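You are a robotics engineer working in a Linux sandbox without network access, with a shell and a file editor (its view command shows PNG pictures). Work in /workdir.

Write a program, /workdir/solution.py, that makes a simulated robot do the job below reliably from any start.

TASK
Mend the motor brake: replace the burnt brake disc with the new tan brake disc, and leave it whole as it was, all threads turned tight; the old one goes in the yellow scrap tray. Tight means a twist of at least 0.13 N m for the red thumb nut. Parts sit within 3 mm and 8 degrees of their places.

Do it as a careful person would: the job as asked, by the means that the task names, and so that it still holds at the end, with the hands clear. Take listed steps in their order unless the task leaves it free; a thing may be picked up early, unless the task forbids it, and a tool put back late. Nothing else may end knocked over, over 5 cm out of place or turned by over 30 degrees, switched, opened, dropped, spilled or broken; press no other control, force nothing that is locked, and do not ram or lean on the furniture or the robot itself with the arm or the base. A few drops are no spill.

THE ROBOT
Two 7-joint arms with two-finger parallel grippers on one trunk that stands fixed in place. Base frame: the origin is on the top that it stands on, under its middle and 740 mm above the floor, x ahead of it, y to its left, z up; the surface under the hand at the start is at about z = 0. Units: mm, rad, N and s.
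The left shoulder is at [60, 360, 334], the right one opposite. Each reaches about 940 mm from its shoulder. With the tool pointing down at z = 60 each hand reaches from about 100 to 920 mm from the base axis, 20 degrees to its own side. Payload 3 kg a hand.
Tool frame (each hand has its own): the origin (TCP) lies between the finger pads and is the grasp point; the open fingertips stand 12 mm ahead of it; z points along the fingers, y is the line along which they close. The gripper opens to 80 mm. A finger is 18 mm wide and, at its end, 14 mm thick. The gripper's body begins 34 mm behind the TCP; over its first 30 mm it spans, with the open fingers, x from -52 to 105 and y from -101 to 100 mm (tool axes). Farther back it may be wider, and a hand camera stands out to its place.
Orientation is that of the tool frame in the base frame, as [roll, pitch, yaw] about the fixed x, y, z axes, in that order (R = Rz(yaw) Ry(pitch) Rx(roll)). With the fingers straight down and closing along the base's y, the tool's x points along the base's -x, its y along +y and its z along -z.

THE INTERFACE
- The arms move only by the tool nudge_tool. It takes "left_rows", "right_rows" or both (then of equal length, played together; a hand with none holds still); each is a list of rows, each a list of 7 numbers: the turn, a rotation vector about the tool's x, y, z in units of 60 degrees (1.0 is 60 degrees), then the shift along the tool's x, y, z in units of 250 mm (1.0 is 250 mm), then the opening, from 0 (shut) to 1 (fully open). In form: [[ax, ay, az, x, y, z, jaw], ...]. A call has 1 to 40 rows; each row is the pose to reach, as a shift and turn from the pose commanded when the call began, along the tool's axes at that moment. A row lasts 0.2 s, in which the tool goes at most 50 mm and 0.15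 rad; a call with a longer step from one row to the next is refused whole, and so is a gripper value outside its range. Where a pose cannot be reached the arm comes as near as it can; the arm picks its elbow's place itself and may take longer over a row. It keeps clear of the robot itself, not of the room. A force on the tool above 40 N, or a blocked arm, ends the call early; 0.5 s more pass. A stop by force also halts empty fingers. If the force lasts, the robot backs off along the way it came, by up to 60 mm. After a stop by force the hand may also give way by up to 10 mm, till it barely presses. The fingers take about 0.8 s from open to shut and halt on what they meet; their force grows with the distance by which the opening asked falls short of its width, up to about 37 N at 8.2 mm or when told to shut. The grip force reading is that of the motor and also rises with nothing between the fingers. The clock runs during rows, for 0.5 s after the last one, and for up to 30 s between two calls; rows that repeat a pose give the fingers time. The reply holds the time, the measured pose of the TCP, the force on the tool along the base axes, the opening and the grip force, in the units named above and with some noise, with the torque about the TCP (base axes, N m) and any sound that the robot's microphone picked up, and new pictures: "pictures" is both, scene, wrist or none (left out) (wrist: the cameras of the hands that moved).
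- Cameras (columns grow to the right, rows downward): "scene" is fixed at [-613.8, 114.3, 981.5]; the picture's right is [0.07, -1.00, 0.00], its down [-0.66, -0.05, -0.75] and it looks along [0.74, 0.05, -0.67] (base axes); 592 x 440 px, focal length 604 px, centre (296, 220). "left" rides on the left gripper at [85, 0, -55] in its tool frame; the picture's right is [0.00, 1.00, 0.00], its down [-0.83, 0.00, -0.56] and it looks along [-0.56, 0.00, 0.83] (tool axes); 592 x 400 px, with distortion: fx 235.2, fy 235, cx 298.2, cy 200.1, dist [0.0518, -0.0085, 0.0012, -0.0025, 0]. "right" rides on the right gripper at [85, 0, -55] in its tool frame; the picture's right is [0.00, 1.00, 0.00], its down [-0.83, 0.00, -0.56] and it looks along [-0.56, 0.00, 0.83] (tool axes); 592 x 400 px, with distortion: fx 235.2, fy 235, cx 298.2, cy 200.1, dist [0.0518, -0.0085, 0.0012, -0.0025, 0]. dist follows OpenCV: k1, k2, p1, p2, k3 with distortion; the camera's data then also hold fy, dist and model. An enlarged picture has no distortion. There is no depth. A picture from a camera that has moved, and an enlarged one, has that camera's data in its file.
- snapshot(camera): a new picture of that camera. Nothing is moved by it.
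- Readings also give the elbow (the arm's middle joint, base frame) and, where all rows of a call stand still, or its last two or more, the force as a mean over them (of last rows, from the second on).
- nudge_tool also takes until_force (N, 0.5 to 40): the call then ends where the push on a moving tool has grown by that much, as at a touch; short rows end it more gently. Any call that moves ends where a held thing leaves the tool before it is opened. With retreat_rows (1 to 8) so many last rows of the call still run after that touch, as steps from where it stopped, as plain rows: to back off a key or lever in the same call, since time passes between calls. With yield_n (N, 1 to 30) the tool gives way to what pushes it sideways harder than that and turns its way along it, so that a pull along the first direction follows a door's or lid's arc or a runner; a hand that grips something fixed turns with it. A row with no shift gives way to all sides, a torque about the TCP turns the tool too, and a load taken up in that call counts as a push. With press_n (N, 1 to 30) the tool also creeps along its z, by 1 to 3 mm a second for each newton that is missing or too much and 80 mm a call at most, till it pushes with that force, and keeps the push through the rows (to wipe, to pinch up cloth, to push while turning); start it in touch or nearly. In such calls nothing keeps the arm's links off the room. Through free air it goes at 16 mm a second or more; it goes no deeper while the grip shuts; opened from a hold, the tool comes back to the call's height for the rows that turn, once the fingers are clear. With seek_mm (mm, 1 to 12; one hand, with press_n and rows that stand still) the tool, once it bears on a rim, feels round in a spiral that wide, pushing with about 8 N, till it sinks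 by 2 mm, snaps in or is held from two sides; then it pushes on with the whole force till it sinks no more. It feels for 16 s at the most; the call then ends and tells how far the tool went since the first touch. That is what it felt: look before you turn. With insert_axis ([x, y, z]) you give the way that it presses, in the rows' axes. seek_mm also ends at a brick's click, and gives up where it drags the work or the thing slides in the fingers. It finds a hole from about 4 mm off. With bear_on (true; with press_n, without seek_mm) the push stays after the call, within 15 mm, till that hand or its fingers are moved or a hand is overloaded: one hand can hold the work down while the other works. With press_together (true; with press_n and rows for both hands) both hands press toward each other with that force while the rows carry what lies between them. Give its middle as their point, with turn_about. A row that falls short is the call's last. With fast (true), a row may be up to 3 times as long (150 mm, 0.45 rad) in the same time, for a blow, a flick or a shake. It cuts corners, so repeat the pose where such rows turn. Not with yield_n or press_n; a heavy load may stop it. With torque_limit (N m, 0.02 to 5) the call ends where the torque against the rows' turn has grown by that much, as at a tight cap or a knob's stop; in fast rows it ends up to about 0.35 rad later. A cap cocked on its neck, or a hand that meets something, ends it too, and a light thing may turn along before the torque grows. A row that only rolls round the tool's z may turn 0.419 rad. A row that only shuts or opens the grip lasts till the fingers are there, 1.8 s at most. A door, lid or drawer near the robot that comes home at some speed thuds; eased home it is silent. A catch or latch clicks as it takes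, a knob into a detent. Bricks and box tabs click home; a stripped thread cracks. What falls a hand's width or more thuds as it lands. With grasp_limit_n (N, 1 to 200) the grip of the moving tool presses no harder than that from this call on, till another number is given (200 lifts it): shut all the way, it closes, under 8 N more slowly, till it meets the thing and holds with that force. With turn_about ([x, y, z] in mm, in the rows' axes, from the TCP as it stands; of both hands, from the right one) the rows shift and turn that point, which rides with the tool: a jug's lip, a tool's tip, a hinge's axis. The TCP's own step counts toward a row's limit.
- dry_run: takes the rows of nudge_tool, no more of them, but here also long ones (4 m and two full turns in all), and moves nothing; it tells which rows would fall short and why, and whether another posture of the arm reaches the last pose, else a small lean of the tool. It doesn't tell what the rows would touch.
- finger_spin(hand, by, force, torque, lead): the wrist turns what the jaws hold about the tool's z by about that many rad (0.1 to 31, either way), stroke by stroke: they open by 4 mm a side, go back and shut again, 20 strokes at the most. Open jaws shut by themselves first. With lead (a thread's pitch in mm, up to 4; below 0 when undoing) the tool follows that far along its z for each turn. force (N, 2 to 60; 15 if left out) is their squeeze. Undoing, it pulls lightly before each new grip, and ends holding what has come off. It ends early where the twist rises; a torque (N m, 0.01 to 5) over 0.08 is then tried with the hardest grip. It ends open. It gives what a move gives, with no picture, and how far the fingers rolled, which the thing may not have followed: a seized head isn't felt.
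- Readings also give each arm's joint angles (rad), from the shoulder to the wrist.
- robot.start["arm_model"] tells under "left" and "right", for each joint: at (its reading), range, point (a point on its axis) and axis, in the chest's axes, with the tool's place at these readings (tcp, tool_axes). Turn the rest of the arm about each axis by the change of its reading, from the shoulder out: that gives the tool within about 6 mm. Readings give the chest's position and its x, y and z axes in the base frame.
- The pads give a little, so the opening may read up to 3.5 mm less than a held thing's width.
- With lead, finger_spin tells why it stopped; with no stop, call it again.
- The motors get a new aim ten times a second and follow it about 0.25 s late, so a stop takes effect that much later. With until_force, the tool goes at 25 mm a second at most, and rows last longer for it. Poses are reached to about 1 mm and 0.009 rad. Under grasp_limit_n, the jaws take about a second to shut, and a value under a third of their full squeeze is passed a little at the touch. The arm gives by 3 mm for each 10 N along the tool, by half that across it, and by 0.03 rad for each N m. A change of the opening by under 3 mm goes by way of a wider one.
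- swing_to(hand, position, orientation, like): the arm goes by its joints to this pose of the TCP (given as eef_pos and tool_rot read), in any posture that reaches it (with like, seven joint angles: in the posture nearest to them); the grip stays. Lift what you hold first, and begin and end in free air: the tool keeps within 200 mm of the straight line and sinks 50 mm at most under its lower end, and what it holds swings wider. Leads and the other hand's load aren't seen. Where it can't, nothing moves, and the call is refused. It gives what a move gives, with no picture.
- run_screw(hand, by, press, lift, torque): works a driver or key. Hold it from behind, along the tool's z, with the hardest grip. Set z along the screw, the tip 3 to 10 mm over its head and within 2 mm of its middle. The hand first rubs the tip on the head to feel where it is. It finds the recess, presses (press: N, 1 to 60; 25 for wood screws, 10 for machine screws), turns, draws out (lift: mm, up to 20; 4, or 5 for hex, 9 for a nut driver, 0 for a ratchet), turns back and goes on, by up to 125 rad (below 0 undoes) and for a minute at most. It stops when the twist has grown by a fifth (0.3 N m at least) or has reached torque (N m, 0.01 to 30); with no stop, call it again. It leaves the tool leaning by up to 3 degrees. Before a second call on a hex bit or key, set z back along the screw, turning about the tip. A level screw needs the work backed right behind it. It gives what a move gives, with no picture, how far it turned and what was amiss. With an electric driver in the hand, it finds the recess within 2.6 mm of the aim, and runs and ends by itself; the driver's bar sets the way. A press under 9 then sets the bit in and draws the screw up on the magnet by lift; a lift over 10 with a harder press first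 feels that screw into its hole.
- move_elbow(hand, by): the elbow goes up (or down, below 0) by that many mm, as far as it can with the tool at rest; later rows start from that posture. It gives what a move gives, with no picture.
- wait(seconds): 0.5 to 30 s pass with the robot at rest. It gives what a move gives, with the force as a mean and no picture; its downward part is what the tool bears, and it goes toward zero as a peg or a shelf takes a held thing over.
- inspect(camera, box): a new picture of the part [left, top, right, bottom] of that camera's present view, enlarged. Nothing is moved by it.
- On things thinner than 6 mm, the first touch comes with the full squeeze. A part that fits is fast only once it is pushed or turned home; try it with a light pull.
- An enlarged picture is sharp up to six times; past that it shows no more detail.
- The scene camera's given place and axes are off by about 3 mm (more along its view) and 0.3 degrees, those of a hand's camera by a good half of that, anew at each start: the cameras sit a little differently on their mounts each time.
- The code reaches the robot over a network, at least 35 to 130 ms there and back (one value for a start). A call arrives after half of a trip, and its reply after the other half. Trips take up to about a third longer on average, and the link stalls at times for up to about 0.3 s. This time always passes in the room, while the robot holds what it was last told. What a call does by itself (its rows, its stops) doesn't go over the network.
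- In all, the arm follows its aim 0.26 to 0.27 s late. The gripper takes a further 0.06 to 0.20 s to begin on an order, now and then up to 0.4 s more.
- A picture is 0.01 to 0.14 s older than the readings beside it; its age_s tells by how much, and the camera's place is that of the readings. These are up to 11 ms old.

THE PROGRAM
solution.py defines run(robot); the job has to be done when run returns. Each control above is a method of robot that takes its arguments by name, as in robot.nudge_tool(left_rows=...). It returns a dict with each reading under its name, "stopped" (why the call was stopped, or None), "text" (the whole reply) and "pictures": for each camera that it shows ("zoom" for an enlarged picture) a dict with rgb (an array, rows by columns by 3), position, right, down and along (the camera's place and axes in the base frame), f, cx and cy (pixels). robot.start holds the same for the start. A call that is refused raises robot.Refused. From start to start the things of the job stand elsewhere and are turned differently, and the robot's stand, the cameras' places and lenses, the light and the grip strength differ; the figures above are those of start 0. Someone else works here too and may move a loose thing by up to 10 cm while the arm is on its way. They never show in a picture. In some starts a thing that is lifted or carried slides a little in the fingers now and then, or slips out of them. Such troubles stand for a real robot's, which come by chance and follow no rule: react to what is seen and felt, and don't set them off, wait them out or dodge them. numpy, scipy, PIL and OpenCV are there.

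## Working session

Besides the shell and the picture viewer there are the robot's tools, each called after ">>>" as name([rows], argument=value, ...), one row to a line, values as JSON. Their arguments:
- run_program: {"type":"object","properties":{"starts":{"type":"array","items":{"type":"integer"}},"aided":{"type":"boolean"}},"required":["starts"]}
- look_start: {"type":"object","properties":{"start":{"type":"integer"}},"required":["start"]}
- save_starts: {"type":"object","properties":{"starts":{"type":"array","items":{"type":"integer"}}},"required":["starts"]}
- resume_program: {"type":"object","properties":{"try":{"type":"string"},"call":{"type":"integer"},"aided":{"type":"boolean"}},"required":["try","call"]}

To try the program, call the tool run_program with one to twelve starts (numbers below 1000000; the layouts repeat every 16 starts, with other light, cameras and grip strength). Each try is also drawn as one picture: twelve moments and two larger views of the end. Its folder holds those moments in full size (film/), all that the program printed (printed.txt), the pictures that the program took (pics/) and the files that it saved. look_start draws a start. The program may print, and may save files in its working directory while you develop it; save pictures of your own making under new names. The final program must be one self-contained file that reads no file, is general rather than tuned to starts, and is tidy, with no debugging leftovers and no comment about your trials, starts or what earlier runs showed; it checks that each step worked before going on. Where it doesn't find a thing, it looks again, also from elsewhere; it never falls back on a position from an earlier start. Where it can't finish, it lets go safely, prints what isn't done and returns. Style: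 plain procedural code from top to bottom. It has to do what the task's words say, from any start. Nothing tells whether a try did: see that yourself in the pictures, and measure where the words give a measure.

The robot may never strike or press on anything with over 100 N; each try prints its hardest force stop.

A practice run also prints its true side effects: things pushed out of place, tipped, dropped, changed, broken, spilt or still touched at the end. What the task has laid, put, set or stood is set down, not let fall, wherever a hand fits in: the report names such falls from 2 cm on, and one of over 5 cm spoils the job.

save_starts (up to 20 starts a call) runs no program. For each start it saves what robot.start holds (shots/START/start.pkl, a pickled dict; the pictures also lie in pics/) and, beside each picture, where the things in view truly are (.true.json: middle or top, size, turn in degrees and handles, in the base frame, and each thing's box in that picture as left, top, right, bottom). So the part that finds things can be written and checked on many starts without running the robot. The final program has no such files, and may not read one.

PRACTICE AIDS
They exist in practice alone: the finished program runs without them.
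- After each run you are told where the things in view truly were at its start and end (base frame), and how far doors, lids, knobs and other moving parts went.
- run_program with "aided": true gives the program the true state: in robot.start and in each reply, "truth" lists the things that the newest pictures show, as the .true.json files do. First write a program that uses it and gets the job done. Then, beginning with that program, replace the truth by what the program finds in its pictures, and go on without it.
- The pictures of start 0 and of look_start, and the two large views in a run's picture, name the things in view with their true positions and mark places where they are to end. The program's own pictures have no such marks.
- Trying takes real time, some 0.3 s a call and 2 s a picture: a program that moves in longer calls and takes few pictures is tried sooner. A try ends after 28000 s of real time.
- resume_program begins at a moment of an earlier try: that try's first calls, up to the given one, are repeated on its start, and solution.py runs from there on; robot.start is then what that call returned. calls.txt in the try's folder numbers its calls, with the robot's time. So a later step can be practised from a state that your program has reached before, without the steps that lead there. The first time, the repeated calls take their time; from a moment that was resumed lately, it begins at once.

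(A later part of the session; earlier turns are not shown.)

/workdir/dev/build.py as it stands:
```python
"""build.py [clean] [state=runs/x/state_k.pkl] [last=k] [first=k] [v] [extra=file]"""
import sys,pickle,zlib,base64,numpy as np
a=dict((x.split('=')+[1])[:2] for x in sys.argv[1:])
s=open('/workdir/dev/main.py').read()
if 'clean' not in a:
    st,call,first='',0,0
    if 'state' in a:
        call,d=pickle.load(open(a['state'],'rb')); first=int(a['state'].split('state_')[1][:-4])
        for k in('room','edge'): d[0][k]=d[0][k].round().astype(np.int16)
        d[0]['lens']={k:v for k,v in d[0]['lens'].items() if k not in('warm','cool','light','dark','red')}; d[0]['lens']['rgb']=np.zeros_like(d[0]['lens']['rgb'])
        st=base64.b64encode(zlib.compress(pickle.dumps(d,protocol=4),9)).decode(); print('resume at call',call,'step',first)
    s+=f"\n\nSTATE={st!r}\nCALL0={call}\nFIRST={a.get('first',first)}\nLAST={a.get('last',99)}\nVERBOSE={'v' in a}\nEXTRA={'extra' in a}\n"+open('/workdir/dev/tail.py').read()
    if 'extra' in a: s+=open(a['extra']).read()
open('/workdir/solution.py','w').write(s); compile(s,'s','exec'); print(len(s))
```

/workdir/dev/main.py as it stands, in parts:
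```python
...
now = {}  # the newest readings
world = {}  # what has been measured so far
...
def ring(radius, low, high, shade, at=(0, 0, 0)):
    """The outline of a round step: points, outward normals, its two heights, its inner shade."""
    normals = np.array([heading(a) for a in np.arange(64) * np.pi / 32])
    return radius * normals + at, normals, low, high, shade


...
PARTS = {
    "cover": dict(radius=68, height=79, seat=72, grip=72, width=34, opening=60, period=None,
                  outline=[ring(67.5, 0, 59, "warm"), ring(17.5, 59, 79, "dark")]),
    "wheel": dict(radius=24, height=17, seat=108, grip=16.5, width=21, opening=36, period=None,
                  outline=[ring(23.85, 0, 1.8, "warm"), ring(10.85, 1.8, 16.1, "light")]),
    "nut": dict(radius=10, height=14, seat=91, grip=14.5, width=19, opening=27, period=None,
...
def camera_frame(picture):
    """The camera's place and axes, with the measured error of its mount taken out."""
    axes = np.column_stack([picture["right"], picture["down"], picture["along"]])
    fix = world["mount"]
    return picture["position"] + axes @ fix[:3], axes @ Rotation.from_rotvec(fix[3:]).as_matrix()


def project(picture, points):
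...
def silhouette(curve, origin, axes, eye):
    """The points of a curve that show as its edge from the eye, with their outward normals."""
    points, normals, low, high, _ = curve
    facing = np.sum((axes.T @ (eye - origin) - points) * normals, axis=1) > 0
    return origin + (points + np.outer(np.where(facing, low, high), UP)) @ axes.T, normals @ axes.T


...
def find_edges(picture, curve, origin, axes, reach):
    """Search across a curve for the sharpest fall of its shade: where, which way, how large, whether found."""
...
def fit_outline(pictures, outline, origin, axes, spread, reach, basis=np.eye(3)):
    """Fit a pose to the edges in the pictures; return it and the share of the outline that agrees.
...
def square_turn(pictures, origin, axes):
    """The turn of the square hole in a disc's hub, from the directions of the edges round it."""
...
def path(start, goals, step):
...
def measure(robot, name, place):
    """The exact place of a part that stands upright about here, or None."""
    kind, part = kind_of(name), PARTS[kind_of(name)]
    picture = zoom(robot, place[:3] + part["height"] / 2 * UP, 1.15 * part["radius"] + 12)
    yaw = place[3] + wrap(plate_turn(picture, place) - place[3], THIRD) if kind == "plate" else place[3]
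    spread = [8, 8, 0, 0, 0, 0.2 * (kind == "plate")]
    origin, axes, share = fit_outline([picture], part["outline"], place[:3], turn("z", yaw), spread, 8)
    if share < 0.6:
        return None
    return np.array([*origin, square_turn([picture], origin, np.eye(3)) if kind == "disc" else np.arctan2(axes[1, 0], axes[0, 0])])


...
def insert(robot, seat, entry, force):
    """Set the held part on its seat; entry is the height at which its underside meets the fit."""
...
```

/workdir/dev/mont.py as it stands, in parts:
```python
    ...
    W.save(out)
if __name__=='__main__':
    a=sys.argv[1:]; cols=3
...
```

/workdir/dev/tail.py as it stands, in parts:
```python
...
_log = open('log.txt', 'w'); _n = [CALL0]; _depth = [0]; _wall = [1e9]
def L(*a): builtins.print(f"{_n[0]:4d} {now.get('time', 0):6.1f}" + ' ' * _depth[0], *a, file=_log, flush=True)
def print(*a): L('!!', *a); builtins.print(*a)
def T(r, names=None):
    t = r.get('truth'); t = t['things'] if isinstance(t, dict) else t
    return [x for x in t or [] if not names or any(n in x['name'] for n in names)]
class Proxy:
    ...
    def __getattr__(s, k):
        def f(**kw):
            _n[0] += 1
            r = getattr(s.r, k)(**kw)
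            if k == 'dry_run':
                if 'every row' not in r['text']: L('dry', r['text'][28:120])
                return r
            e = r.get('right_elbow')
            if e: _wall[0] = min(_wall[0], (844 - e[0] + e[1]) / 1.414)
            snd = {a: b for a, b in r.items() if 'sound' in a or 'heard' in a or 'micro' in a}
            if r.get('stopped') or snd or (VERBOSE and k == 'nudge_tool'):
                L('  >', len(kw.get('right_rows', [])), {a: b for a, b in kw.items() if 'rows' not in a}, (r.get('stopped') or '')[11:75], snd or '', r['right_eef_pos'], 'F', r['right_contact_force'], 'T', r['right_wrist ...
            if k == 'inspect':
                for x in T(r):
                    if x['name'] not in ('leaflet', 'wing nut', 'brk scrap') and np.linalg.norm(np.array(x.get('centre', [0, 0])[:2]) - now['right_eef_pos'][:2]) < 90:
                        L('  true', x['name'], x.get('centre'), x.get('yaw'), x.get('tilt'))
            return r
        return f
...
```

View /workdir/pics/m.png

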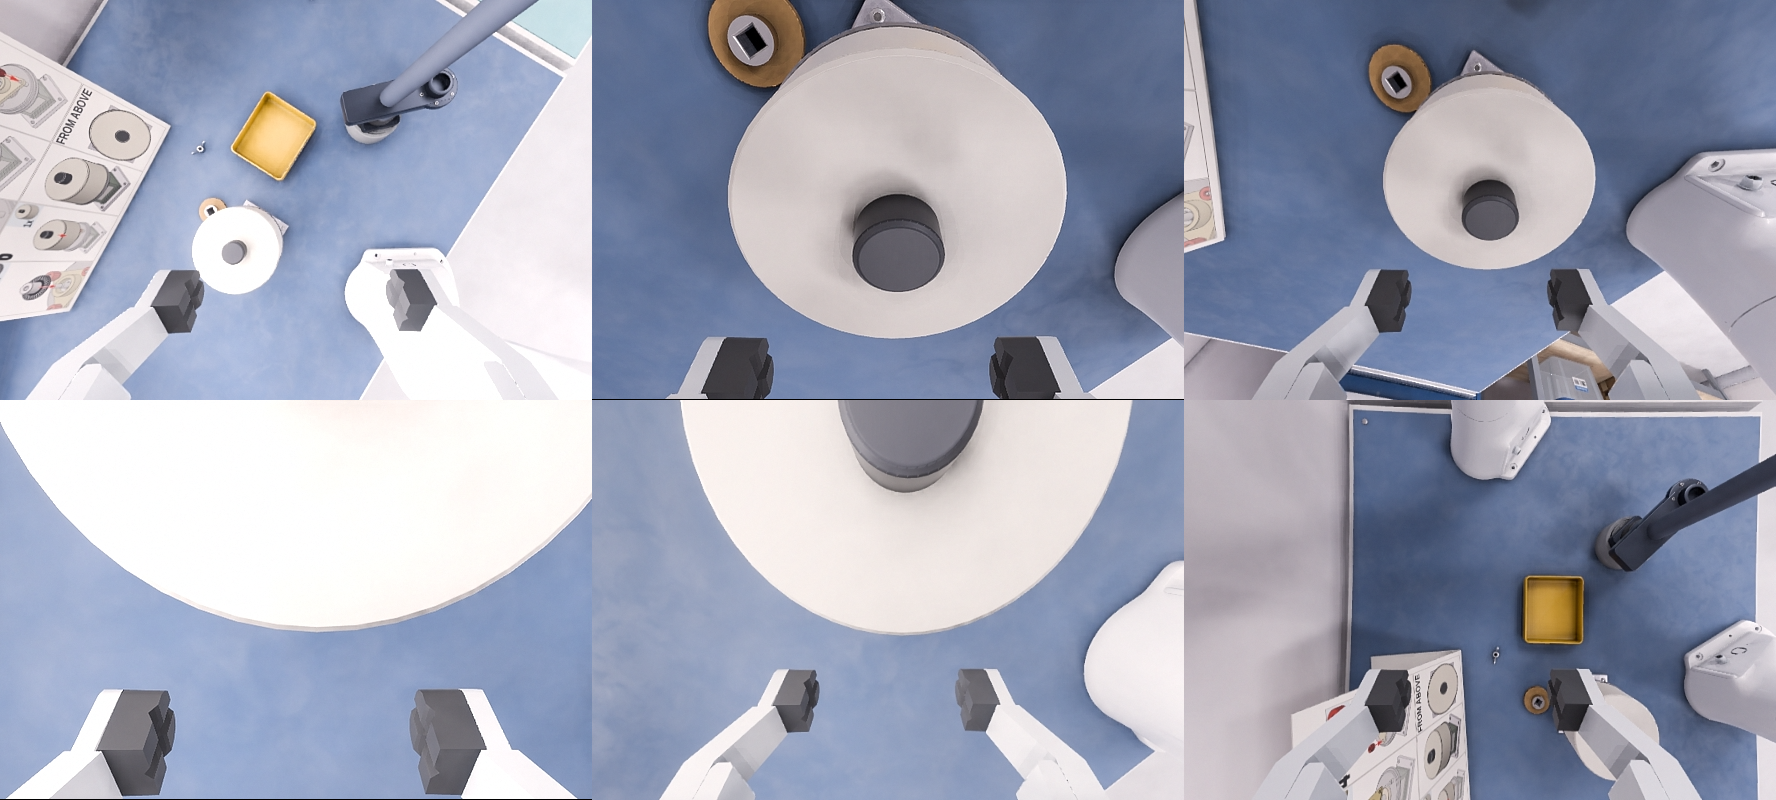

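```bash
cd /workdir && cat > dev/ov.py <<'E'
"""offline helpers: M = main module; load(pkl); overlay"""
import sys,pickle,importlib.util,numpy as np,cv2
from PIL import Image
spec=importlib.util.spec_from_file_location('M','/workdir/dev/main.py'); M=importlib.util.module_from_spec(spec); spec.loader.exec_module(M)
np.set_printoptions(precision=2,suppress=True,linewidth=200)
def load(f):
    p,mount,held,truth=pickle.load(open(f,'rb')); M.world['mount']=mount if mount is not None else np.zeros(6); return p,held,truth
def state(f):
    n,d=pickle.load(open(f,'rb'))
    for a,b in zip((M.world,M.solids,M.places,M.seats,M.held),d): a.clear(); a.update(b)
    return n
def overlay(p,outline=(),origin=None,axes=None,k=2,span=0.9):
    im=cv2.resize(p['rgb'],None,fx=k,fy=k,interpolation=cv2.INTER_CUBIC)
    for c in outline:
        pts=M.silhouette(c,origin,axes,M.camera_frame(p)[0])[0]; px=M.project(p,pts)
        e,ac,sh,fo=M.find_edges(p,c,origin,axes,span)
        for a,b,s,f in zip(px,e,sh,fo):
            if s: cv2.circle(im,tuple(int(v) for v in (a+.5)*k),2,(255,0,255),-1)
            if f: cv2.circle(im,tuple(int(v) for v in (b+.5)*k),1,(0,255,0),-1)
    return im
def sheet(ims,cols,out='/workdir/pics/m.png'):
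    h=max(i.shape[0] for i in ims); w=max(i.shape[1] for i in ims); rows=(len(ims)+cols-1)//cols
    W=np.zeros((h*rows,w*cols,3),np.uint8)
    for i,im in enumerate(ims): W[h*(i//cols):h*(i//cols)+im.shape[0],w*(i%cols):w*(i%cols)+im.shape[1]]=im
    Image.fromarray(W).save(out)
if __name__=='__main__':
    cols=int(sys.argv[1]); ims=[]
    for f in sys.argv[2:]:
        im=load(f)[0]['rgb'].copy(); cv2.putText(im,f.split('/')[-2][-12:]+' '+f[-8:-4],(4,14),0,.5,(255,0,255),1); ims.append(im)
    sheet(ims,cols)
E
cat > /tmp/a.py <<'E'
import sys; sys.path.insert(0,'/workdir/dev')
from ov import *
ims=[]
for s in (0,6,8,9):
    p,h,t=load(f'/workdir/runs/021_start{s}/pic_0018.pkl')
    c=[x for x in t if 'cover' in x['name']][0]['centre']
    o=M.PARTS['cover']['outline']
    for spread in ([8,8,0,0,0,0],[8,8,3,0,0,0]):
        r=M.fit_outline([p],o,np.array([c[0]+3,c[1]-3,72.]),np.eye(3),spread,8); print(s,c,r[0],r[2])
    ims.append(overlay(p,o,r[0],r[1],k=2,span=2)[:720,200:1000])
sheet(ims,2)
E
python3 /tmp/a.py
```

```text
0 [293.0, 187.0, 112.0] [295.49 187.75  72.  ] 0.421875
0 [293.0, 187.0, 112.0] [295.49 187.82  71.79] 0.4140625
6 [293.0, 187.0, 112.0] [293.2  186.12  72.  ] 0.328125
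6 [293.0, 187.0, 112.0] [293.93 187.6   70.9 ] 0.3984375
8 [293.0, 187.0, 112.0] [291.78 186.23  72.  ] 0.28125
8 [293.0, 187.0, 112.0] [292.38 186.72  71.26] 0.390625
9 [223.0, 117.0, 112.0] [222.53 113.15  72.  ] 0.3515625
9 [223.0, 117.0, 112.0] [221.65 116.23  69.14] 0.359375
```

View /workdir/pics/m.png

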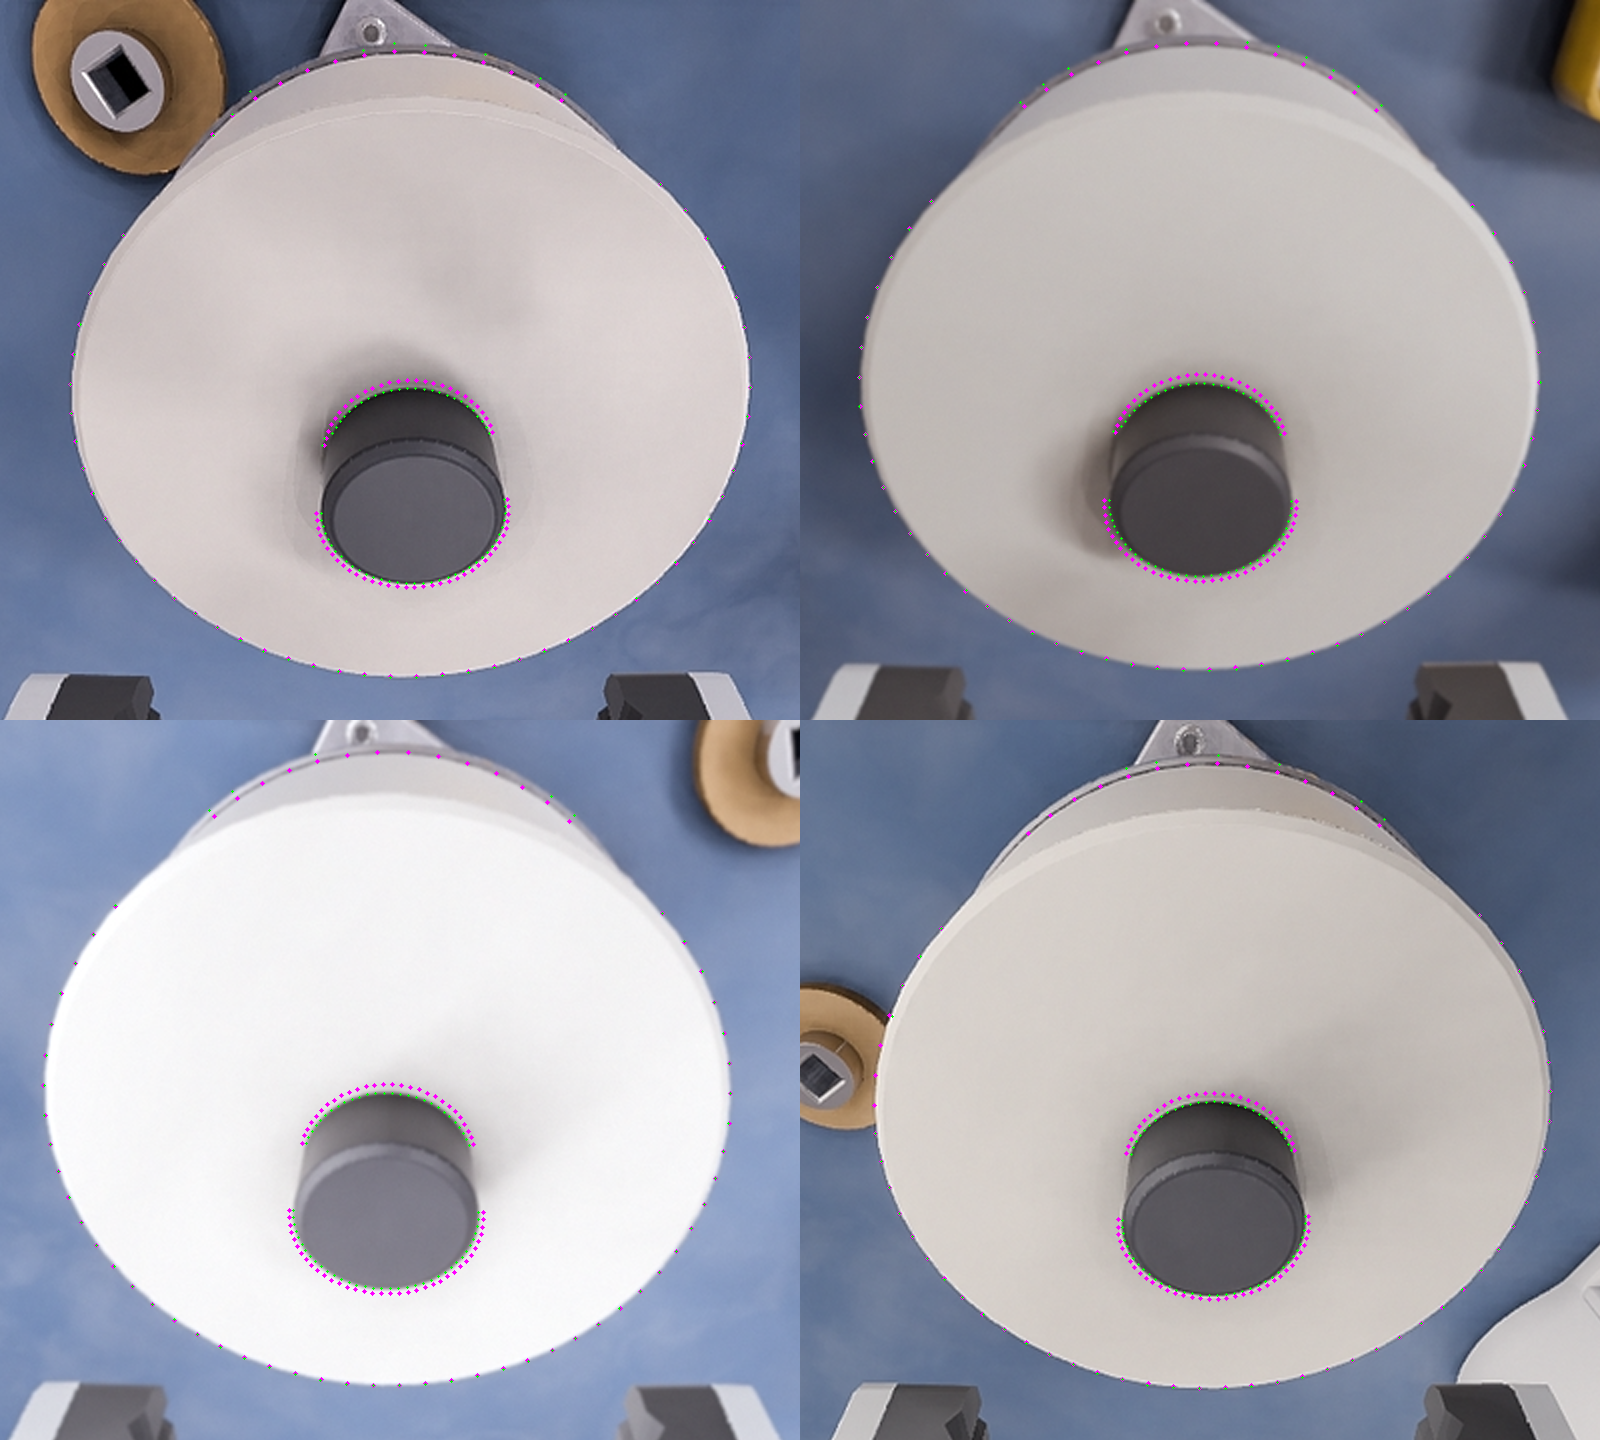

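```bash
cat > /tmp/a.py <<'E'
import sys; sys.path.insert(0,'/workdir/dev')
from ov import *
from scipy.optimize import least_squares
P=[load(f'/workdir/runs/021_start{s}/pic_0018.pkl') for s in (0,6,8,9)]
O=[np.array(v) for v in ([295.49,187.8,71.8],[293.93,187.6,70.9],[292.38,186.72,71.26],[221.65,116.23,69.14])]
def model(q): return [M.ring(67.5,0,q[0],'warm'),M.ring(q[1],q[2],q[3],'dark')]
x=np.concatenate([[59,17,61,77.5],*O])
for it in range(3):
    E=[[M.find_edges(p[0],c,x[4+3*i:7+3*i],np.eye(3),1.5) for c in model(x)] for i,p in enumerate(P)]
    def res(x):
        out=[]
        for i,p in enumerate(P):
            for c,(px,ac,sh,fo) in zip(model(x),E[i]):
                pts=M.silhouette(c,x[4+3*i:7+3*i],np.eye(3),M.camera_frame(p[0])[0])[0]
                out.append(np.sum((M.project(p[0],pts)-px)*ac,axis=1)[fo])
        return np.concatenate(out+[[(x[0]-59)*1]])
    x=least_squares(res,x,loss='cauchy',f_scale=.15).x; print(x, np.mean(abs(res(x))<.3))
for i,p in enumerate(P):
    for spread in ([8,8,0,0,0,0],[8,8,3,0,0,0]):
        r=M.fit_outline([p[0]],model(x),O[i]*[1,1,0]+[3,-4,72],np.eye(3),spread,8); print(r[0],r[2])
E
python3 /tmp/a.py
```

```text
[ 59.03  16.81  61.01  78.36 295.43 187.83  71.9  293.93 187.63  70.81 292.43 186.72  71.25 221.62 116.27  69.21] 0.9470338983050848
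[ 59.03  16.81  61.02  78.35 295.43 187.83  71.89 293.93 187.62  70.81 292.43 186.73  71.24 221.62 116.28  69.21] 0.9410526315789474
[ 59.04  16.81  61.03  78.36 295.43 187.82  71.88 293.93 187.63  70.8  292.43 186.72  71.25 221.62 116.27  69.21] 0.9291666666666667
[295.41 187.76  72.  ] 0.8828125
[295.43 187.82  71.88] 0.8828125
[293.96 186.44  72.  ] 0.5390625
[293.93 187.62  70.81] 0.875
[292.3  186.15  72.  ] 0.765625
[292.43 186.72  71.24] 0.890625
[221.69 114.03  72.  ] 0.34375
[221.62 116.26  69.22] 0.859375
```

```bash
cd /workdir && python3 - <<'E'
s=open('dev/main.py').read()
s=s.replace('ring(17.5, 59, 79, "dark")','ring(16.8, 61, 78.3, "dark")')
s=s.replace('''    spread = [8, 8, 0, 0, 0, 0.2 * (kind == "plate")]
''','''    spread = [8, 8, 3 * (kind == "cover"), 0, 0, 0.2 * (kind == "plate")]
''')
s=s.replace('''    return np.array([*origin, square_turn([picture], origin, np.eye(3)) if kind == "disc" else np.arctan2(axes[1, 0], axes[0, 0])])''','''    yaw = square_turn([picture], origin, np.eye(3)) if kind == "disc" else np.arctan2(axes[1, 0], axes[0, 0])
    return np.array([*origin[:2], place[2], yaw])''')
open('dev/main.py','w').write(s)
E
python3 dev/build.py last=5 v
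```

```text
47910
```

>>> run_program(starts=[0,6,8,9], aided=true)

```text
start 0: the program ran to its end; ended at 193 s after 93 calls; force stops 0; side effects: none; picture: runs/022_start0/film.png
truly, at the start (base frame, mm): tan brake disc middle [360.0, 115.0, 10.0], turned -164.0 degrees; brake cover middle [293.0, 187.0, 112.0], turned -135.0 degrees; brk scrap top [202.0, -4.0, 4.0], turned -135.0 degrees; leaflet middle [612.0, 23.0, 133.0], turned -130.0 degrees; wing nut middle [356.0, -16.0, 10.0], turned -147.0 degrees
truly, at the end (base frame, mm): tan brake disc middle [360.0, 115.0, 10.0], turned -164.0 degrees; pressure plate middle [302.0, 179.0, 95.0], turned -135.0 degrees; red thumb nut middle [146.0, 140.0, 7.0], turned -112.0 degrees; red thumb nut middle [306.0, 235.0, 98.0], turned -135.0 degrees; red thumb nut middle [246.0, 175.0, 98.0], turned -135.0 degrees; code wheel middle [354.0, -70.0, 9.0], turned -158.0 degrees; brake cover middle [535.0, 214.0, 40.0], turned -135.0 degrees; burnt brake disc middle [293.0, 187.0, 88.0], turned -135.0 degrees; brk scrap top [202.0, -4.0, 4.0], turned -135.0 degrees; yellow scrap tray middle [202.0, -4.0, 15.0], turned -135.0 degrees; wing nut middle [356.0, -16.0, 10.0], turned -147.0 degrees

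start 6: the program ran to its end; ended at 185 s after 93 calls; force stops 0; side effects: none; picture: runs/022_start6/film.png
truly, at the start (base frame, mm): tan brake disc middle [372.0, 241.0, 10.0], turned -140.0 degrees; brake cover middle [293.0, 187.0, 112.0], turned -135.0 degrees; brk scrap top [93.0, 137.0, 4.0], turned 160.0 degrees; leaflet middle [635.0, 96.0, 133.0], turned -141.0 degrees; wing nut middle [356.0, -16.0, 10.0], turned -147.0 degrees
truly, at the end (base frame, mm): tan brake disc middle [372.0, 241.0, 10.0], turned -140.0 degrees; pressure plate middle [302.0, 179.0, 95.0], turned -135.0 degrees; red thumb nut middle [460.0, 154.0, 7.0], turned -64.0 degrees; red thumb nut middle [306.0, 235.0, 98.0], turned -135.0 degrees; red thumb nut middle [246.0, 175.0, 98.0], turned -135.0 degrees; code wheel middle [399.0, -99.0, 9.0], turned -158.0 degrees; brake cover middle [265.0, -25.0, 40.0], turned -135.0 degrees; burnt brake disc middle [293.0, 187.0, 88.0], turned -135.0 degrees; brk scrap top [93.0, 137.0, 4.0], turned 160.0 degrees; leaflet middle [635.0, 96.0, 133.0], turned -141.0 degrees; wing nut middle [356.0, -16.0, 10.0], turned -147.0 degrees; yellow scrap tray middle [93.0, 137.0, 15.0], turned 160.0 degrees

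start 8: the program ran to its end; ended at 185 s after 90 calls; force stops 0; side effects: none; picture: runs/022_start8/film.png
truly, at the start (base frame, mm): tan brake disc middle [165.0, 152.0, 10.0], turned -172.0 degrees; brake cover middle [293.0, 187.0, 112.0], turned -135.0 degrees; brk scrap top [202.0, -4.0, 4.0], turned -135.0 degrees; leaflet middle [694.0, 206.0, 133.0], turned -137.0 degrees; wing nut middle [356.0, -16.0, 10.0], turned -147.0 degrees
truly, at the end (base frame, mm): tan brake disc middle [165.0, 152.0, 10.0], turned -172.0 degrees; pressure plate middle [302.0, 179.0, 95.0], turned -135.0 degrees; red thumb nut middle [354.0, -70.0, 7.0], turned -165.0 degrees; red thumb nut middle [306.0, 235.0, 98.0], turned -135.0 degrees; red thumb nut middle [246.0, 175.0, 98.0], turned -135.0 degrees; code wheel middle [461.0, 230.0, 9.0], turned -112.0 degrees; brake cover middle [445.0, 36.0, 40.0], turned -158.0 degrees; burnt brake disc middle [293.0, 187.0, 88.0], turned -135.0 degrees; brk scrap top [202.0, -4.0, 4.0], turned -135.0 degrees; wing nut middle [356.0, -16.0, 10.0], turned -147.0 degrees; yellow scrap tray middle [202.0, -4.0, 15.0], turned -135.0 degrees

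start 9: the program ran to its end; ended at 191 s after 97 calls; force stops 0; side effects: none; picture: runs/022_start9/film.png
truly, at the start (base frame, mm): tan brake disc middle [363.0, 128.0, 10.0], turned -64.0 degrees; brake cover middle [223.0, 117.0, 112.0], turned -135.0 degrees; brk scrap top [131.0, -74.0, 4.0], turned -135.0 degrees; leaflet middle [581.0, -57.0, 133.0], turned -135.0 degrees
truly, at the end (base frame, mm): tan brake disc middle [363.0, 128.0, 10.0], turned -64.0 degrees; pressure plate middle [231.0, 108.0, 95.0], turned -135.0 degrees; red thumb nut middle [400.0, 4.0, 7.0], turned -112.0 degrees; red thumb nut middle [235.0, 164.0, 98.0], turned -135.0 degrees; red thumb nut middle [175.0, 104.0, 98.0], turned -135.0 degrees; code wheel middle [325.0, -25.0, 9.0], turned 179.0 degrees; brake cover middle [310.0, 305.0, 40.0], turned -135.0 degrees; burnt brake disc middle [223.0, 117.0, 88.0], turned -135.0 degrees; brk scrap top [131.0, -74.0, 4.0], turned -135.0 degrees; leaflet middle [581.0, -57.0, 133.0], turned -135.0 degrees; wing nut middle [285.0, -87.0, 10.0], turned -147.0 degrees; yellow scrap tray middle [131.0, -74.0, 15.0], turned -135.0 degrees
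```

```bash
cd /workdir && awk '$1>=14' runs/022_start0/log.txt | cut -c1-200 | sed 's/array//g; s/np.float64//g'
```

```text
  14   15.5 locate_tray [204.25  -3.25]
  14   15.5 ===== 2 take off the cover real 17 wall 281
  15   15.5   > 1 {}   [193.8, 173.6, 407.1] F [-0.2, -0.5, -0.4] T 0.03 w 60.1
  17   18.2    > 10 {}   [298.2, 182.3, 203.5] F [-0.6, -0.3, 0.1] T -0.02 w 60.1
  17   21.4 approach (([297.38, 183.4 , 144.  ,   1.33,   0.  ]), 'elbow', [152.6, -217.0, 613.1], 'q', ([ 0.8,  0.3,  0.3,  2. , -0.1,  0.8, -0.1]))
  18   21.4   true brake cover [293.0, 187.0, 112.0] -135.0 0
  18   21.4 fit_outline (([295.39, 187.65,  71.71]), ([0., 0., 0.]), (0.86))
  20   21.4    > 1 {}   [295.0, 187.6, 204.5] F [-1.0, 0.1, 0.5] T 0.01 w 60.1
  20   22.9 approach (([295.39, 187.65, 144.  ,   1.33,   0.  ]), 'elbow', [153.8, -214.0, 612.2], 'q', ([ 0.8,  0.3,  0.3,  2. , -0.1,  0.8, -0.1]))
  21   22.9   true brake cover [293.0, 187.0, 112.0] -135.0 0
  21   22.9 fit_outline (([295.48, 187.54,  71.55]), ([0., 0., 0.]), (0.88))
  22   22.9   > 4 {}   [295.4, 188.0, 167.7] F [0.5, 0.4, -0.1] T 0.0 w 60.1
  23   24.6   > 6 {'until_force': 6}   [294.9, 187.8, 144.2] F [0.7, -1.1, 0.9] T -0.02 w 60.1
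  24   26.5    > 1 {}   [293.8, 188.0, 144.0] F [-2.5, 0.7, 0.9] T -0.06 w 33.4
  24   27.8 grasp ('cover', ([-0.3, -0. , 72. ]), 33.4, 36.8, [-2.5, 0.7, 0.9])
  26   27.8    > 16 {}  {'heard': 'pop'} [536.5, 214.4, 106.9] F [0.1, 0.1, -0.4] T -0.03 w 33.4
  26   31.8 approach (([535.01, 215.06,  72.  ,   1.34,   0.01]), 'elbow', [273.8, -148.9, 464.9], 'q', ([ 0.7,  0.9,  0.2,  1.3, -0.2,  1. , -0.4]))
  27   31.8    > 6 {'until_force': 4}   [535.4, 214.8, 77.1] F [-0.2, -0.2, -0.9] T 0.02 w 33.4
  28   33.7    > 13 {'until_force': 3} row 7 (right hand): the force on the tool changed by as much as   [535.2, 214.8, 72.0] F [-1.0, -0.3, 0.7] T -0.03 w 33.4
  28   35.8 lower (np.True_, (0.0028722230641591295))
  29   35.8   > 1 {}   [535.2, 214.8, 71.9] F [0.1, -0.1, 0.2] T -0.01 w 60.0
  30   37.0   > 2 {}   [535.4, 213.4, 102.0] F [0.0, 0.2, 0.0] T -0.04 w 60.0
  30   38.1 ===== 3 measure the brake real 43 wall 281
  31   38.1   > 1 {}   [535.4, 213.6, 102.0] F [-0.7, -0.1, -0.4] T 0.05 w 80.3
  33   39.2    > 27 {}   [268.7, 197.4, 215.1] F [-0.7, 0.0, -0.8] T 0.0 w 80.3
  33   45.4 approach (([270.41, 197.11, 215.  ,   2.77,   0.  ]), 'elbow', [169.8, -222.0, 612.2], 'q', ([ 0.6,  0.3,  0.7,  2. , -0.3,  0.9, -1.4]))
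  34   45.4   true pressure plate [302.0, 179.0, 94.0] -135.0 0
  34   45.4   true red thumb nut [328.0, 153.0, 98.0] -135.0 0
  34   45.4   true red thumb nut [306.0, 235.0, 98.0] -135.0 0
  34   45.4   true red thumb nut [246.0, 175.0, 98.0] -135.0 0
  34   45.4   true code wheel [293.0, 187.0, 117.0] -135.0 0
  36   45.4    > 16 {}   [292.3, 184.2, 165.4] F [0.6, -0.7, 0.0] T 0.0 w 80.3
  36   49.6 approach (([291.08, 183.69, 165.  ,   4.17,   0.  ]), 'elbow', [227.1, -228.0, 583.3], 'q', ([ 0.4,  0.5,  0.8,  2. , -0.5,  0.8, -2.7]))
  37   49.6   true pressure plate [302.0, 179.0, 94.0] -135.0 0
  37   49.6   true red thumb nut [328.0, 153.0, 98.0] -135.0 0
  37   49.6   true red thumb nut [306.0, 235.0, 98.0] -135.0 0
  37   49.6   true red thumb nut [246.0, 175.0, 98.0] -135.0 0
  37   49.6   true code wheel [293.0, 187.0, 117.0] -135.0 0
  39   49.6    > 20 {}   [293.4, 188.0, 160.3] F [-0.6, -0.1, 0.1] T 0.0 w 80.3
  39   54.6 approach (([293.67, 187.97, 160.  ,   2.17,   0.  ]), 'elbow', [181.7, -205.1, 594.8], 'q', ([ 0.7,  0.4,  0.5,  2. , -0.3,  0.7, -0.8]))
  40   54.6   true pressure plate [302.0, 179.0, 94.0] -135.0 0
  40   54.6   true red thumb nut [328.0, 153.0, 98.0] -135.0 0
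  40   54.6   true red thumb nut [306.0, 235.0, 98.0] -135.0 0
  40   54.6   true red thumb nut [246.0, 175.0, 98.0] -135.0 0
  40   54.6   true code wheel [293.0, 187.0, 117.0] -135.0 0
  42   54.6    > 17 {}   [307.5, 209.0, 269.6] F [0.5, -0.4, -0.5] T 0.02 w 80.3
  42   59.0 approach (([307.86, 208.55, 270.  ,   0.97,   0.  ]), 'elbow', [148.0, -218.3, 613.2], 'q', ([ 0.9,  0.3,  0.3,  1.9, -0.1,  1. ,  0.3]))
  43   59.0   true pressure plate [302.0, 179.0, 94.0] -135.0 0
  43   59.0   true red thumb nut [328.0, 153.0, 98.0] -135.0 0
  43   59.0   true red thumb nut [306.0, 235.0, 98.0] -135.0 0
  43   59.0   true red thumb nut [246.0, 175.0, 98.0] -135.0 0
  43   59.0   true code wheel [293.0, 187.0, 117.0] -135.0 0
  45   59.0    > 17 {}   [308.9, 184.3, 175.2] F [0.7, -0.1, 0.5] T 0.01 w 80.3
  45   63.4 approach (([308.27, 184.51, 175.  ,  -0.23,   0.  ]), 'elbow', [147.6, -197.5, 599.3], 'q', ([ 1. ,  0.4,  0.1,  2. , -0.1,  0.8,  1.4]))
  46   63.4   true tan brake disc [360.0, 115.0, 10.0] -164.0 0
  46   63.4   true pressure plate [302.0, 179.0, 94.0] -135.0 0
  46   63.4   true red thumb nut [328.0, 153.0, 98.0] -135.0 0
  46   63.4   true red thumb nut [306.0, 235.0, 98.0] -135.0 0
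  46   63.4   true red thumb nut [246.0, 175.0, 98.0] -135.0 0
  46   63.4   true code wheel [293.0, 187.0, 117.0] -135.0 0
  46   63.4 fit_outline (([293.54, 187.74,   0.  ]), ([  0.  ,   0.  , -45.53]), (0.85))
  46   63.4 ===== 4 take off the code wheel real 69 wall 275
  47   63.4   > 1 {}   [308.8, 184.3, 175.1] F [-0.3, -0.1, -0.1] T 0.0 w 36.6
  49   66.0    > 11 {}   [293.3, 187.5, 184.4] F [-0.4, -0.2, -0.1] T -0.01 w 36.6
  49   69.4 approach (([293.54, 187.74, 124.5 ,   0.64,   0.  ]), 'elbow', [149.0, -202.1, 607.9], 'q', ([ 0.9,  0.3,  0.2,  2. , -0.1,  0.8,  0.6]))
  50   69.4   > 3 {}   [293.4, 187.6, 148.7] F [0.0, 0.2, -0.3] T -0.02 w 36.6
  51   70.7   > 7 {'until_force': 6}   [294.1, 188.0, 124.3] F [0.1, 0.3, 0.9] T -0.01 w 36.6
  52   72.7    > 1 {}   [294.2, 187.9, 124.4] F [0.3, -0.4, 0.9] T -0.01 w 21.1
  52   74.0 grasp ('wheel', ([ 0.65,  0.  , 16.4 ]), 21.1, 36.9, [0.3, -0.4, 0.9])
  54   74.0    > 15 {}  {'heard': 'pop'} [355.6, -70.3, 51.1] F [0.0, -0.1, -0.1] T -0.05 w 21.1
  54   77.9 approach (([355.6 , -69.85,  16.4 ,   0.25,  -0.  ]), 'elbow', [184.4, -250.8, 613.9], 'q', ([ 0.7,  0.3,  0.1,  2.7, -0.1,  0.2,  0.6]))
  55   77.9    > 6 {'until_force': 4}   [354.6, -69.7, 22.8] F [-0.1, -0.3, 0.0] T 0.02 w 21.1
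  56   79.7    > 14 {'until_force': 3} row 7 (right hand): the force on the tool changed by as much as   [355.3, -69.7, 16.2] F [-0.6, -0.1, -0.3] T 0.0 w 21.1
  56   81.7 lower (np.True_, (-0.20040510293044278))
  57   81.7   > 1 {}   [355.3, -69.8, 16.2] F [-0.5, -0.4, 0.2] T -0.02 w 36.0
  58   82.9   > 2 {}   [354.9, -69.6, 46.7] F [0.0, 0.0, 0.3] T 0.02 w 36.0
  58   84.0 ===== 5 take off nut 1 real 98 wall 275
  59   84.0   > 1 {}   [354.9, -69.9, 46.5] F [-0.6, -0.3, -0.2] T -0.01 w 27.3
  61   85.1    > 26 {}   [327.4, 151.9, 135.8] F [-0.1, 0.7, 1.2] T 0.0 w 27.3
  61   91.1 approach (([327.87, 152.77, 105.5 ,   1.52,   0.  ]), 'elbow', [194.8, -215.0, 593.1], 'q', ([ 0.6,  0.4,  0.5,  2.1, -0.3,  0.7, -0.2]))
  62   91.1   > 8 {'until_force': 6}   [328.2, 153.4, 105.4] F [0.6, 1.4, -0.1] T -0.04 w 27.3
  63   93.4   > 35 {}   [327.7, 152.6, 106.1] F [-3.1, -5.4, 3.2] T 0.01 w 18.9
  64  104.4   > 1 {}   [327.7, 152.7, 106.1] F [0.9, -0.6, -1.3] T -0.01 w 27.1
  65  106.1   > 5 {}   [328.2, 153.5, 105.7] F [0.0, 0.0, -0.2] T 0.01 w 27.1
  66  107.8   > 1 {}   [327.5, 152.4, 106.7] F [0.7, -0.6, -0.4] T 0.01 w 27.1
  67  108.6   > 35 {}   [328.0, 152.7, 106.3] F [-0.5, 1.6, -0.7] T 0.05 w 19.1
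  68  119.5   > 1 {}   [328.0, 152.7, 106.4] F [0.1, 0.1, -0.2] T 0.01 w 27.2
  69  120.5   > 5 {}   [327.5, 153.4, 106.9] F [-0.2, 0.2, 0.3] T 0.05 w 27.2
  70  122.2   > 1 {}   [327.7, 152.3, 106.9] F [0.0, -0.6, 0.3] T 0.01 w 27.2
  71  123.0   > 35 {}   [328.6, 152.5, 107.4] F [4.3, 0.3, 0.0] T -0.02 w 19.0
  72  133.7   > 1 {}   [327.7, 152.1, 107.4] F [-0.1, -0.1, 0.0] T 0.01 w 26.5
  73  134.9   > 5 {}   [327.9, 152.3, 107.3] F [0.7, 0.7, -0.3] T 0.0 w 26.5
  74  136.6   > 1 {}   [327.9, 153.2, 108.4] F [0.9, 0.1, 0.8] T 0.05 w 26.5
  75  137.5   > 35 {}   [328.1, 152.6, 109.2] F [-2.1, -1.0, 3.5] T 0.01 w 19.2
  76  148.2   > 1 {}   [327.8, 152.8, 108.0] F [0.0, 0.5, -0.6] T 0.0 w 26.7
  77  149.2   > 5 {}   [327.6, 153.3, 109.0] F [-0.1, 1.8, 0.4] T 0.0 w 26.7
  78  150.9   > 1 {}   [327.5, 152.0, 108.9] F [0.7, 0.1, -0.4] T 0.04 w 26.7
  79  151.8   > 35 {}   [328.5, 152.9, 110.0] F [0.5, 3.3, 1.5] T 0.01 w 19.1
  80  162.3   > 1 {}   [328.4, 152.2, 108.9] F [0.9, -0.2, 0.3] T 0.0 w 26.9
  81  163.9   > 5 {}   [328.0, 152.3, 108.7] F [0.3, 0.3, 0.4] T -0.02 w 26.9
  82  165.5   > 1 {}   [328.0, 152.1, 111.1] F [0.3, -0.1, -0.1] T 0.0 w 26.9
  83  166.4   > 35 {}   [327.7, 152.6, 111.4] F [0.0, 0.7, -0.7] T -0.02 w 18.9
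  84  177.7    > 2 {}   [328.1, 152.5, 115.1] F [1.4, 0.3, -1.0] T 0.02 w 18.9
  84  178.8 comes_off (True, [1.4, 0.3, -1.0])
  85  178.8    > 1 {}   [327.9, 152.6, 114.9] F [0.3, 0.2, 0.0] T -0.01 w 18.9
  85  179.7 grasp ('nut 1', ([-0.05, -0.  , 14.  ]), 18.9, 37.1, [0.3, 0.2, 0.0])
  87  179.7    > 13 {}   [144.6, 139.9, 49.5] F [-0.2, -0.1, 0.6] T 0.01 w 19.2
  87  183.2 approach (([145.02, 139.99,  14.  ,   2.78,   0.  ]), 'elbow', [196.2, -180.2, 567.7], 'q', ([ 0.7,  0.5,  0.6,  2.3, -0.7,  0.5, -0.9]))
  88  183.2    > 7 {'until_force': 4}   [145.4, 139.9, 17.7] F [1.0, 0.5, -0.4] T -0.02 w 19.0
  89  185.2    > 12 {'until_force': 3} row 5 (right hand): the force on the tool changed by as much as   [145.5, 140.4, 14.5] F [0.3, -1.4, 0.8] T -0.01 w 19.0
  89  186.9 lower (np.True_, (0.49947312908890495))
  90  186.9   > 1 {}   [145.6, 140.4, 14.5] F [-0.1, 0.2, 0.6] T -0.01 w 26.9
  91  188.1   > 2 {}   [145.4, 139.5, 44.6] F [0.0, -0.6, 1.2] T 0.02 w 26.9
  92  189.2   > 1 {}   [145.5, 139.6, 44.5] F [0.6, 0.1, -0.1] T -0.02 w 36.9
  93  190.3   > 8 {}   [144.4, 140.1, 259.8] F [-0.6, 0.0, -1.3] T 0.04 w 36.9
  93  192.5 ===== end real 209 wall 258
```

```bash
cd /workdir && python3 - <<'E'
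s=open('dev/tail.py').read()
s=s.replace('''                for x in T(r):
                    if x['name'] not in ('leaflet', 'wing nut', 'brk scrap') and np.linalg.norm(np.array(x.get('centre', [0, 0])[:2]) - now['right_eef_pos'][:2]) < 90:
                        L('  true', x['name'], x.get('centre'), x.get('yaw'), x.get('tilt'))
''','''                xs = [x for x in T(r) if 'centre' in x and np.linalg.norm(np.array(x['centre'][:2]) - now['right_eef_pos'][:2]) < 25]
                if xs: L('  true', [(x['name'].split()[-1], x['centre'], x.get('yaw'), x.get('tilt')) for x in xs])
''')
s=s.replace('''def L(*a): builtins.print(f"{_n[0]:4d} {now.get('time', 0):6.1f}" + ' ' * _depth[0], *a, file=_log, flush=True)''',
'''def L(*a): builtins.print((f"{_n[0]:4d} {now.get('time', 0):6.1f} " + ' '.join(str(x) for x in a)).replace('array', '').replace('np.float64', '').replace('np.', '').replace('  ', ' ').replace('  ', ' ').replace('(right hand): the force on the tool changed by as much as', 'touch'), file=_log, flush=True)''')
open('dev/tail.py','w').write(s)
E
python3 dev/build.py v
```

```text
48062
```

>>> run_program(starts=[0,8,9], aided=true)

```text
start 0: the program ran to its end; ended at 551 s after 334 calls; force stops 0; side effects: none; picture: runs/023_start0/film.png
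truly, at the start (base frame, mm): tan brake disc middle [360.0, 115.0, 10.0], turned -164.0 degrees; brake cover middle [293.0, 187.0, 112.0], turned -135.0 degrees; brk scrap top [202.0, -4.0, 4.0], turned -135.0 degrees; leaflet middle [612.0, 23.0, 133.0], turned -130.0 degrees; wing nut middle [356.0, -16.0, 10.0], turned -147.0 degrees
truly, at the end (base frame, mm): tan brake disc middle [360.0, 116.0, 10.0], turned -164.0 degrees; pressure plate middle [393.0, -198.0, 9.0], turned 140.0 degrees; red thumb nut middle [146.0, 141.0, 7.0], turned -99.0 degrees; red thumb nut middle [324.0, 335.0, 7.0], turned -45.0 degrees; red thumb nut middle [399.0, 19.0, 7.0], turned -162.0 degrees; code wheel middle [355.0, -70.0, 9.0], turned -158.0 degrees; brake cover middle [534.0, 214.0, 40.0], turned -135.0 degrees; burnt brake disc middle [205.0, -3.0, 14.0], turned -124.0 degrees; brk scrap top [202.0, -4.0, 4.0], turned -135.0 degrees; wing nut middle [356.0, -16.0, 10.0], turned -147.0 degrees; leaflet middle [612.0, 23.0, 133.0], turned -130.0 degrees; yellow scrap tray middle [202.0, -4.0, 15.0], turned -135.0 degrees
fit the new disc: the hand cannot get there
fit the new disc: the hand cannot get there
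fit the new disc: the hand cannot get there
fit the new disc: the hand cannot get there
fit the new disc: the hand cannot get there
Not done: fit the new disc

start 8: the program ran to its end; ended at 938 s after 703 calls; force stops 0; side effects: none; picture: runs/023_start8/film.png
truly, at the start (base frame, mm): tan brake disc middle [165.0, 152.0, 10.0], turned -172.0 degrees; brake cover middle [293.0, 187.0, 112.0], turned -135.0 degrees; brk scrap top [202.0, -4.0, 4.0], turned -135.0 degrees; leaflet middle [694.0, 206.0, 133.0], turned -137.0 degrees; wing nut middle [356.0, -16.0, 10.0], turned -147.0 degrees
truly, at the end (base frame, mm): tan brake disc middle [293.0, 187.0, 88.0], turned -135.0 degrees; pressure plate middle [302.0, 178.0, 95.0], turned -135.0 degrees; red thumb nut middle [328.0, 153.0, 104.0], turned -65.0 degrees; red thumb nut middle [416.0, -100.0, 7.0], turned -80.0 degrees; red thumb nut middle [415.0, 289.0, 7.0], turned -101.0 degrees; code wheel middle [461.0, 230.0, 9.0], turned -112.0 degrees; brake cover middle [446.0, 37.0, 40.0], turned -158.0 degrees; burnt brake disc middle [201.0, -4.0, 14.0], turned -124.0 degrees; brk scrap top [202.0, -4.0, 4.0], turned -135.0 degrees; wing nut middle [356.0, -16.0, 10.0], turned -147.0 degrees; yellow scrap tray middle [202.0, -4.0, 15.0], turned -135.0 degrees; leaflet middle [694.0, 206.0, 133.0], turned -137.0 degrees
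refit and tighten nut 1: the nut 1 does not go on
refit and tighten nut 1: the nut 1 does not go on
refit and tighten nut 1: the nut 1 does not go on
refit and tighten nut 1: the nut 1 does not go on
refit and tighten nut 1: the nut 1 does not go on
Not done: refit and tighten nut 1

start 9: the program ran to its end; ended at 457 s after 330 calls; force stops 0; side effects: none; picture: runs/023_start9/film.png
truly, at the start (base frame, mm): tan brake disc middle [363.0, 128.0, 10.0], turned -64.0 degrees; brake cover middle [223.0, 117.0, 112.0], turned -135.0 degrees; brk scrap top [131.0, -74.0, 4.0], turned -135.0 degrees; leaflet middle [581.0, -57.0, 133.0], turned -135.0 degrees
truly, at the end (base frame, mm): tan brake disc middle [363.0, 128.0, 10.0], turned -64.0 degrees; pressure plate middle [231.0, 108.0, 95.0], turned -135.0 degrees; red thumb nut middle [399.0, 5.0, 7.0], turned -98.0 degrees; red thumb nut middle [504.0, 110.0, 7.0], turned -79.0 degrees; red thumb nut middle [490.0, 169.0, 7.0], turned -152.0 degrees; code wheel middle [325.0, -25.0, 9.0], turned 179.0 degrees; brake cover middle [310.0, 320.0, 40.0], turned -135.0 degrees; burnt brake disc middle [223.0, 117.0, 88.0], turned -135.0 degrees; brk scrap top [131.0, -74.0, 4.0], turned -135.0 degrees; yellow scrap tray middle [131.0, -74.0, 15.0], turned -135.0 degrees; wing nut middle [285.0, -87.0, 10.0], turned -147.0 degrees; leaflet middle [581.0, -57.0, 133.0], turned -135.0 degrees
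take off the pressure plate: the hand cannot get there
take off the pressure plate: the hand cannot get there
take off the pressure plate: the hand cannot get there
take off the pressure plate: the hand cannot get there
take off the pressure plate: the hand cannot get there
Not done: take off the pressure plate
```

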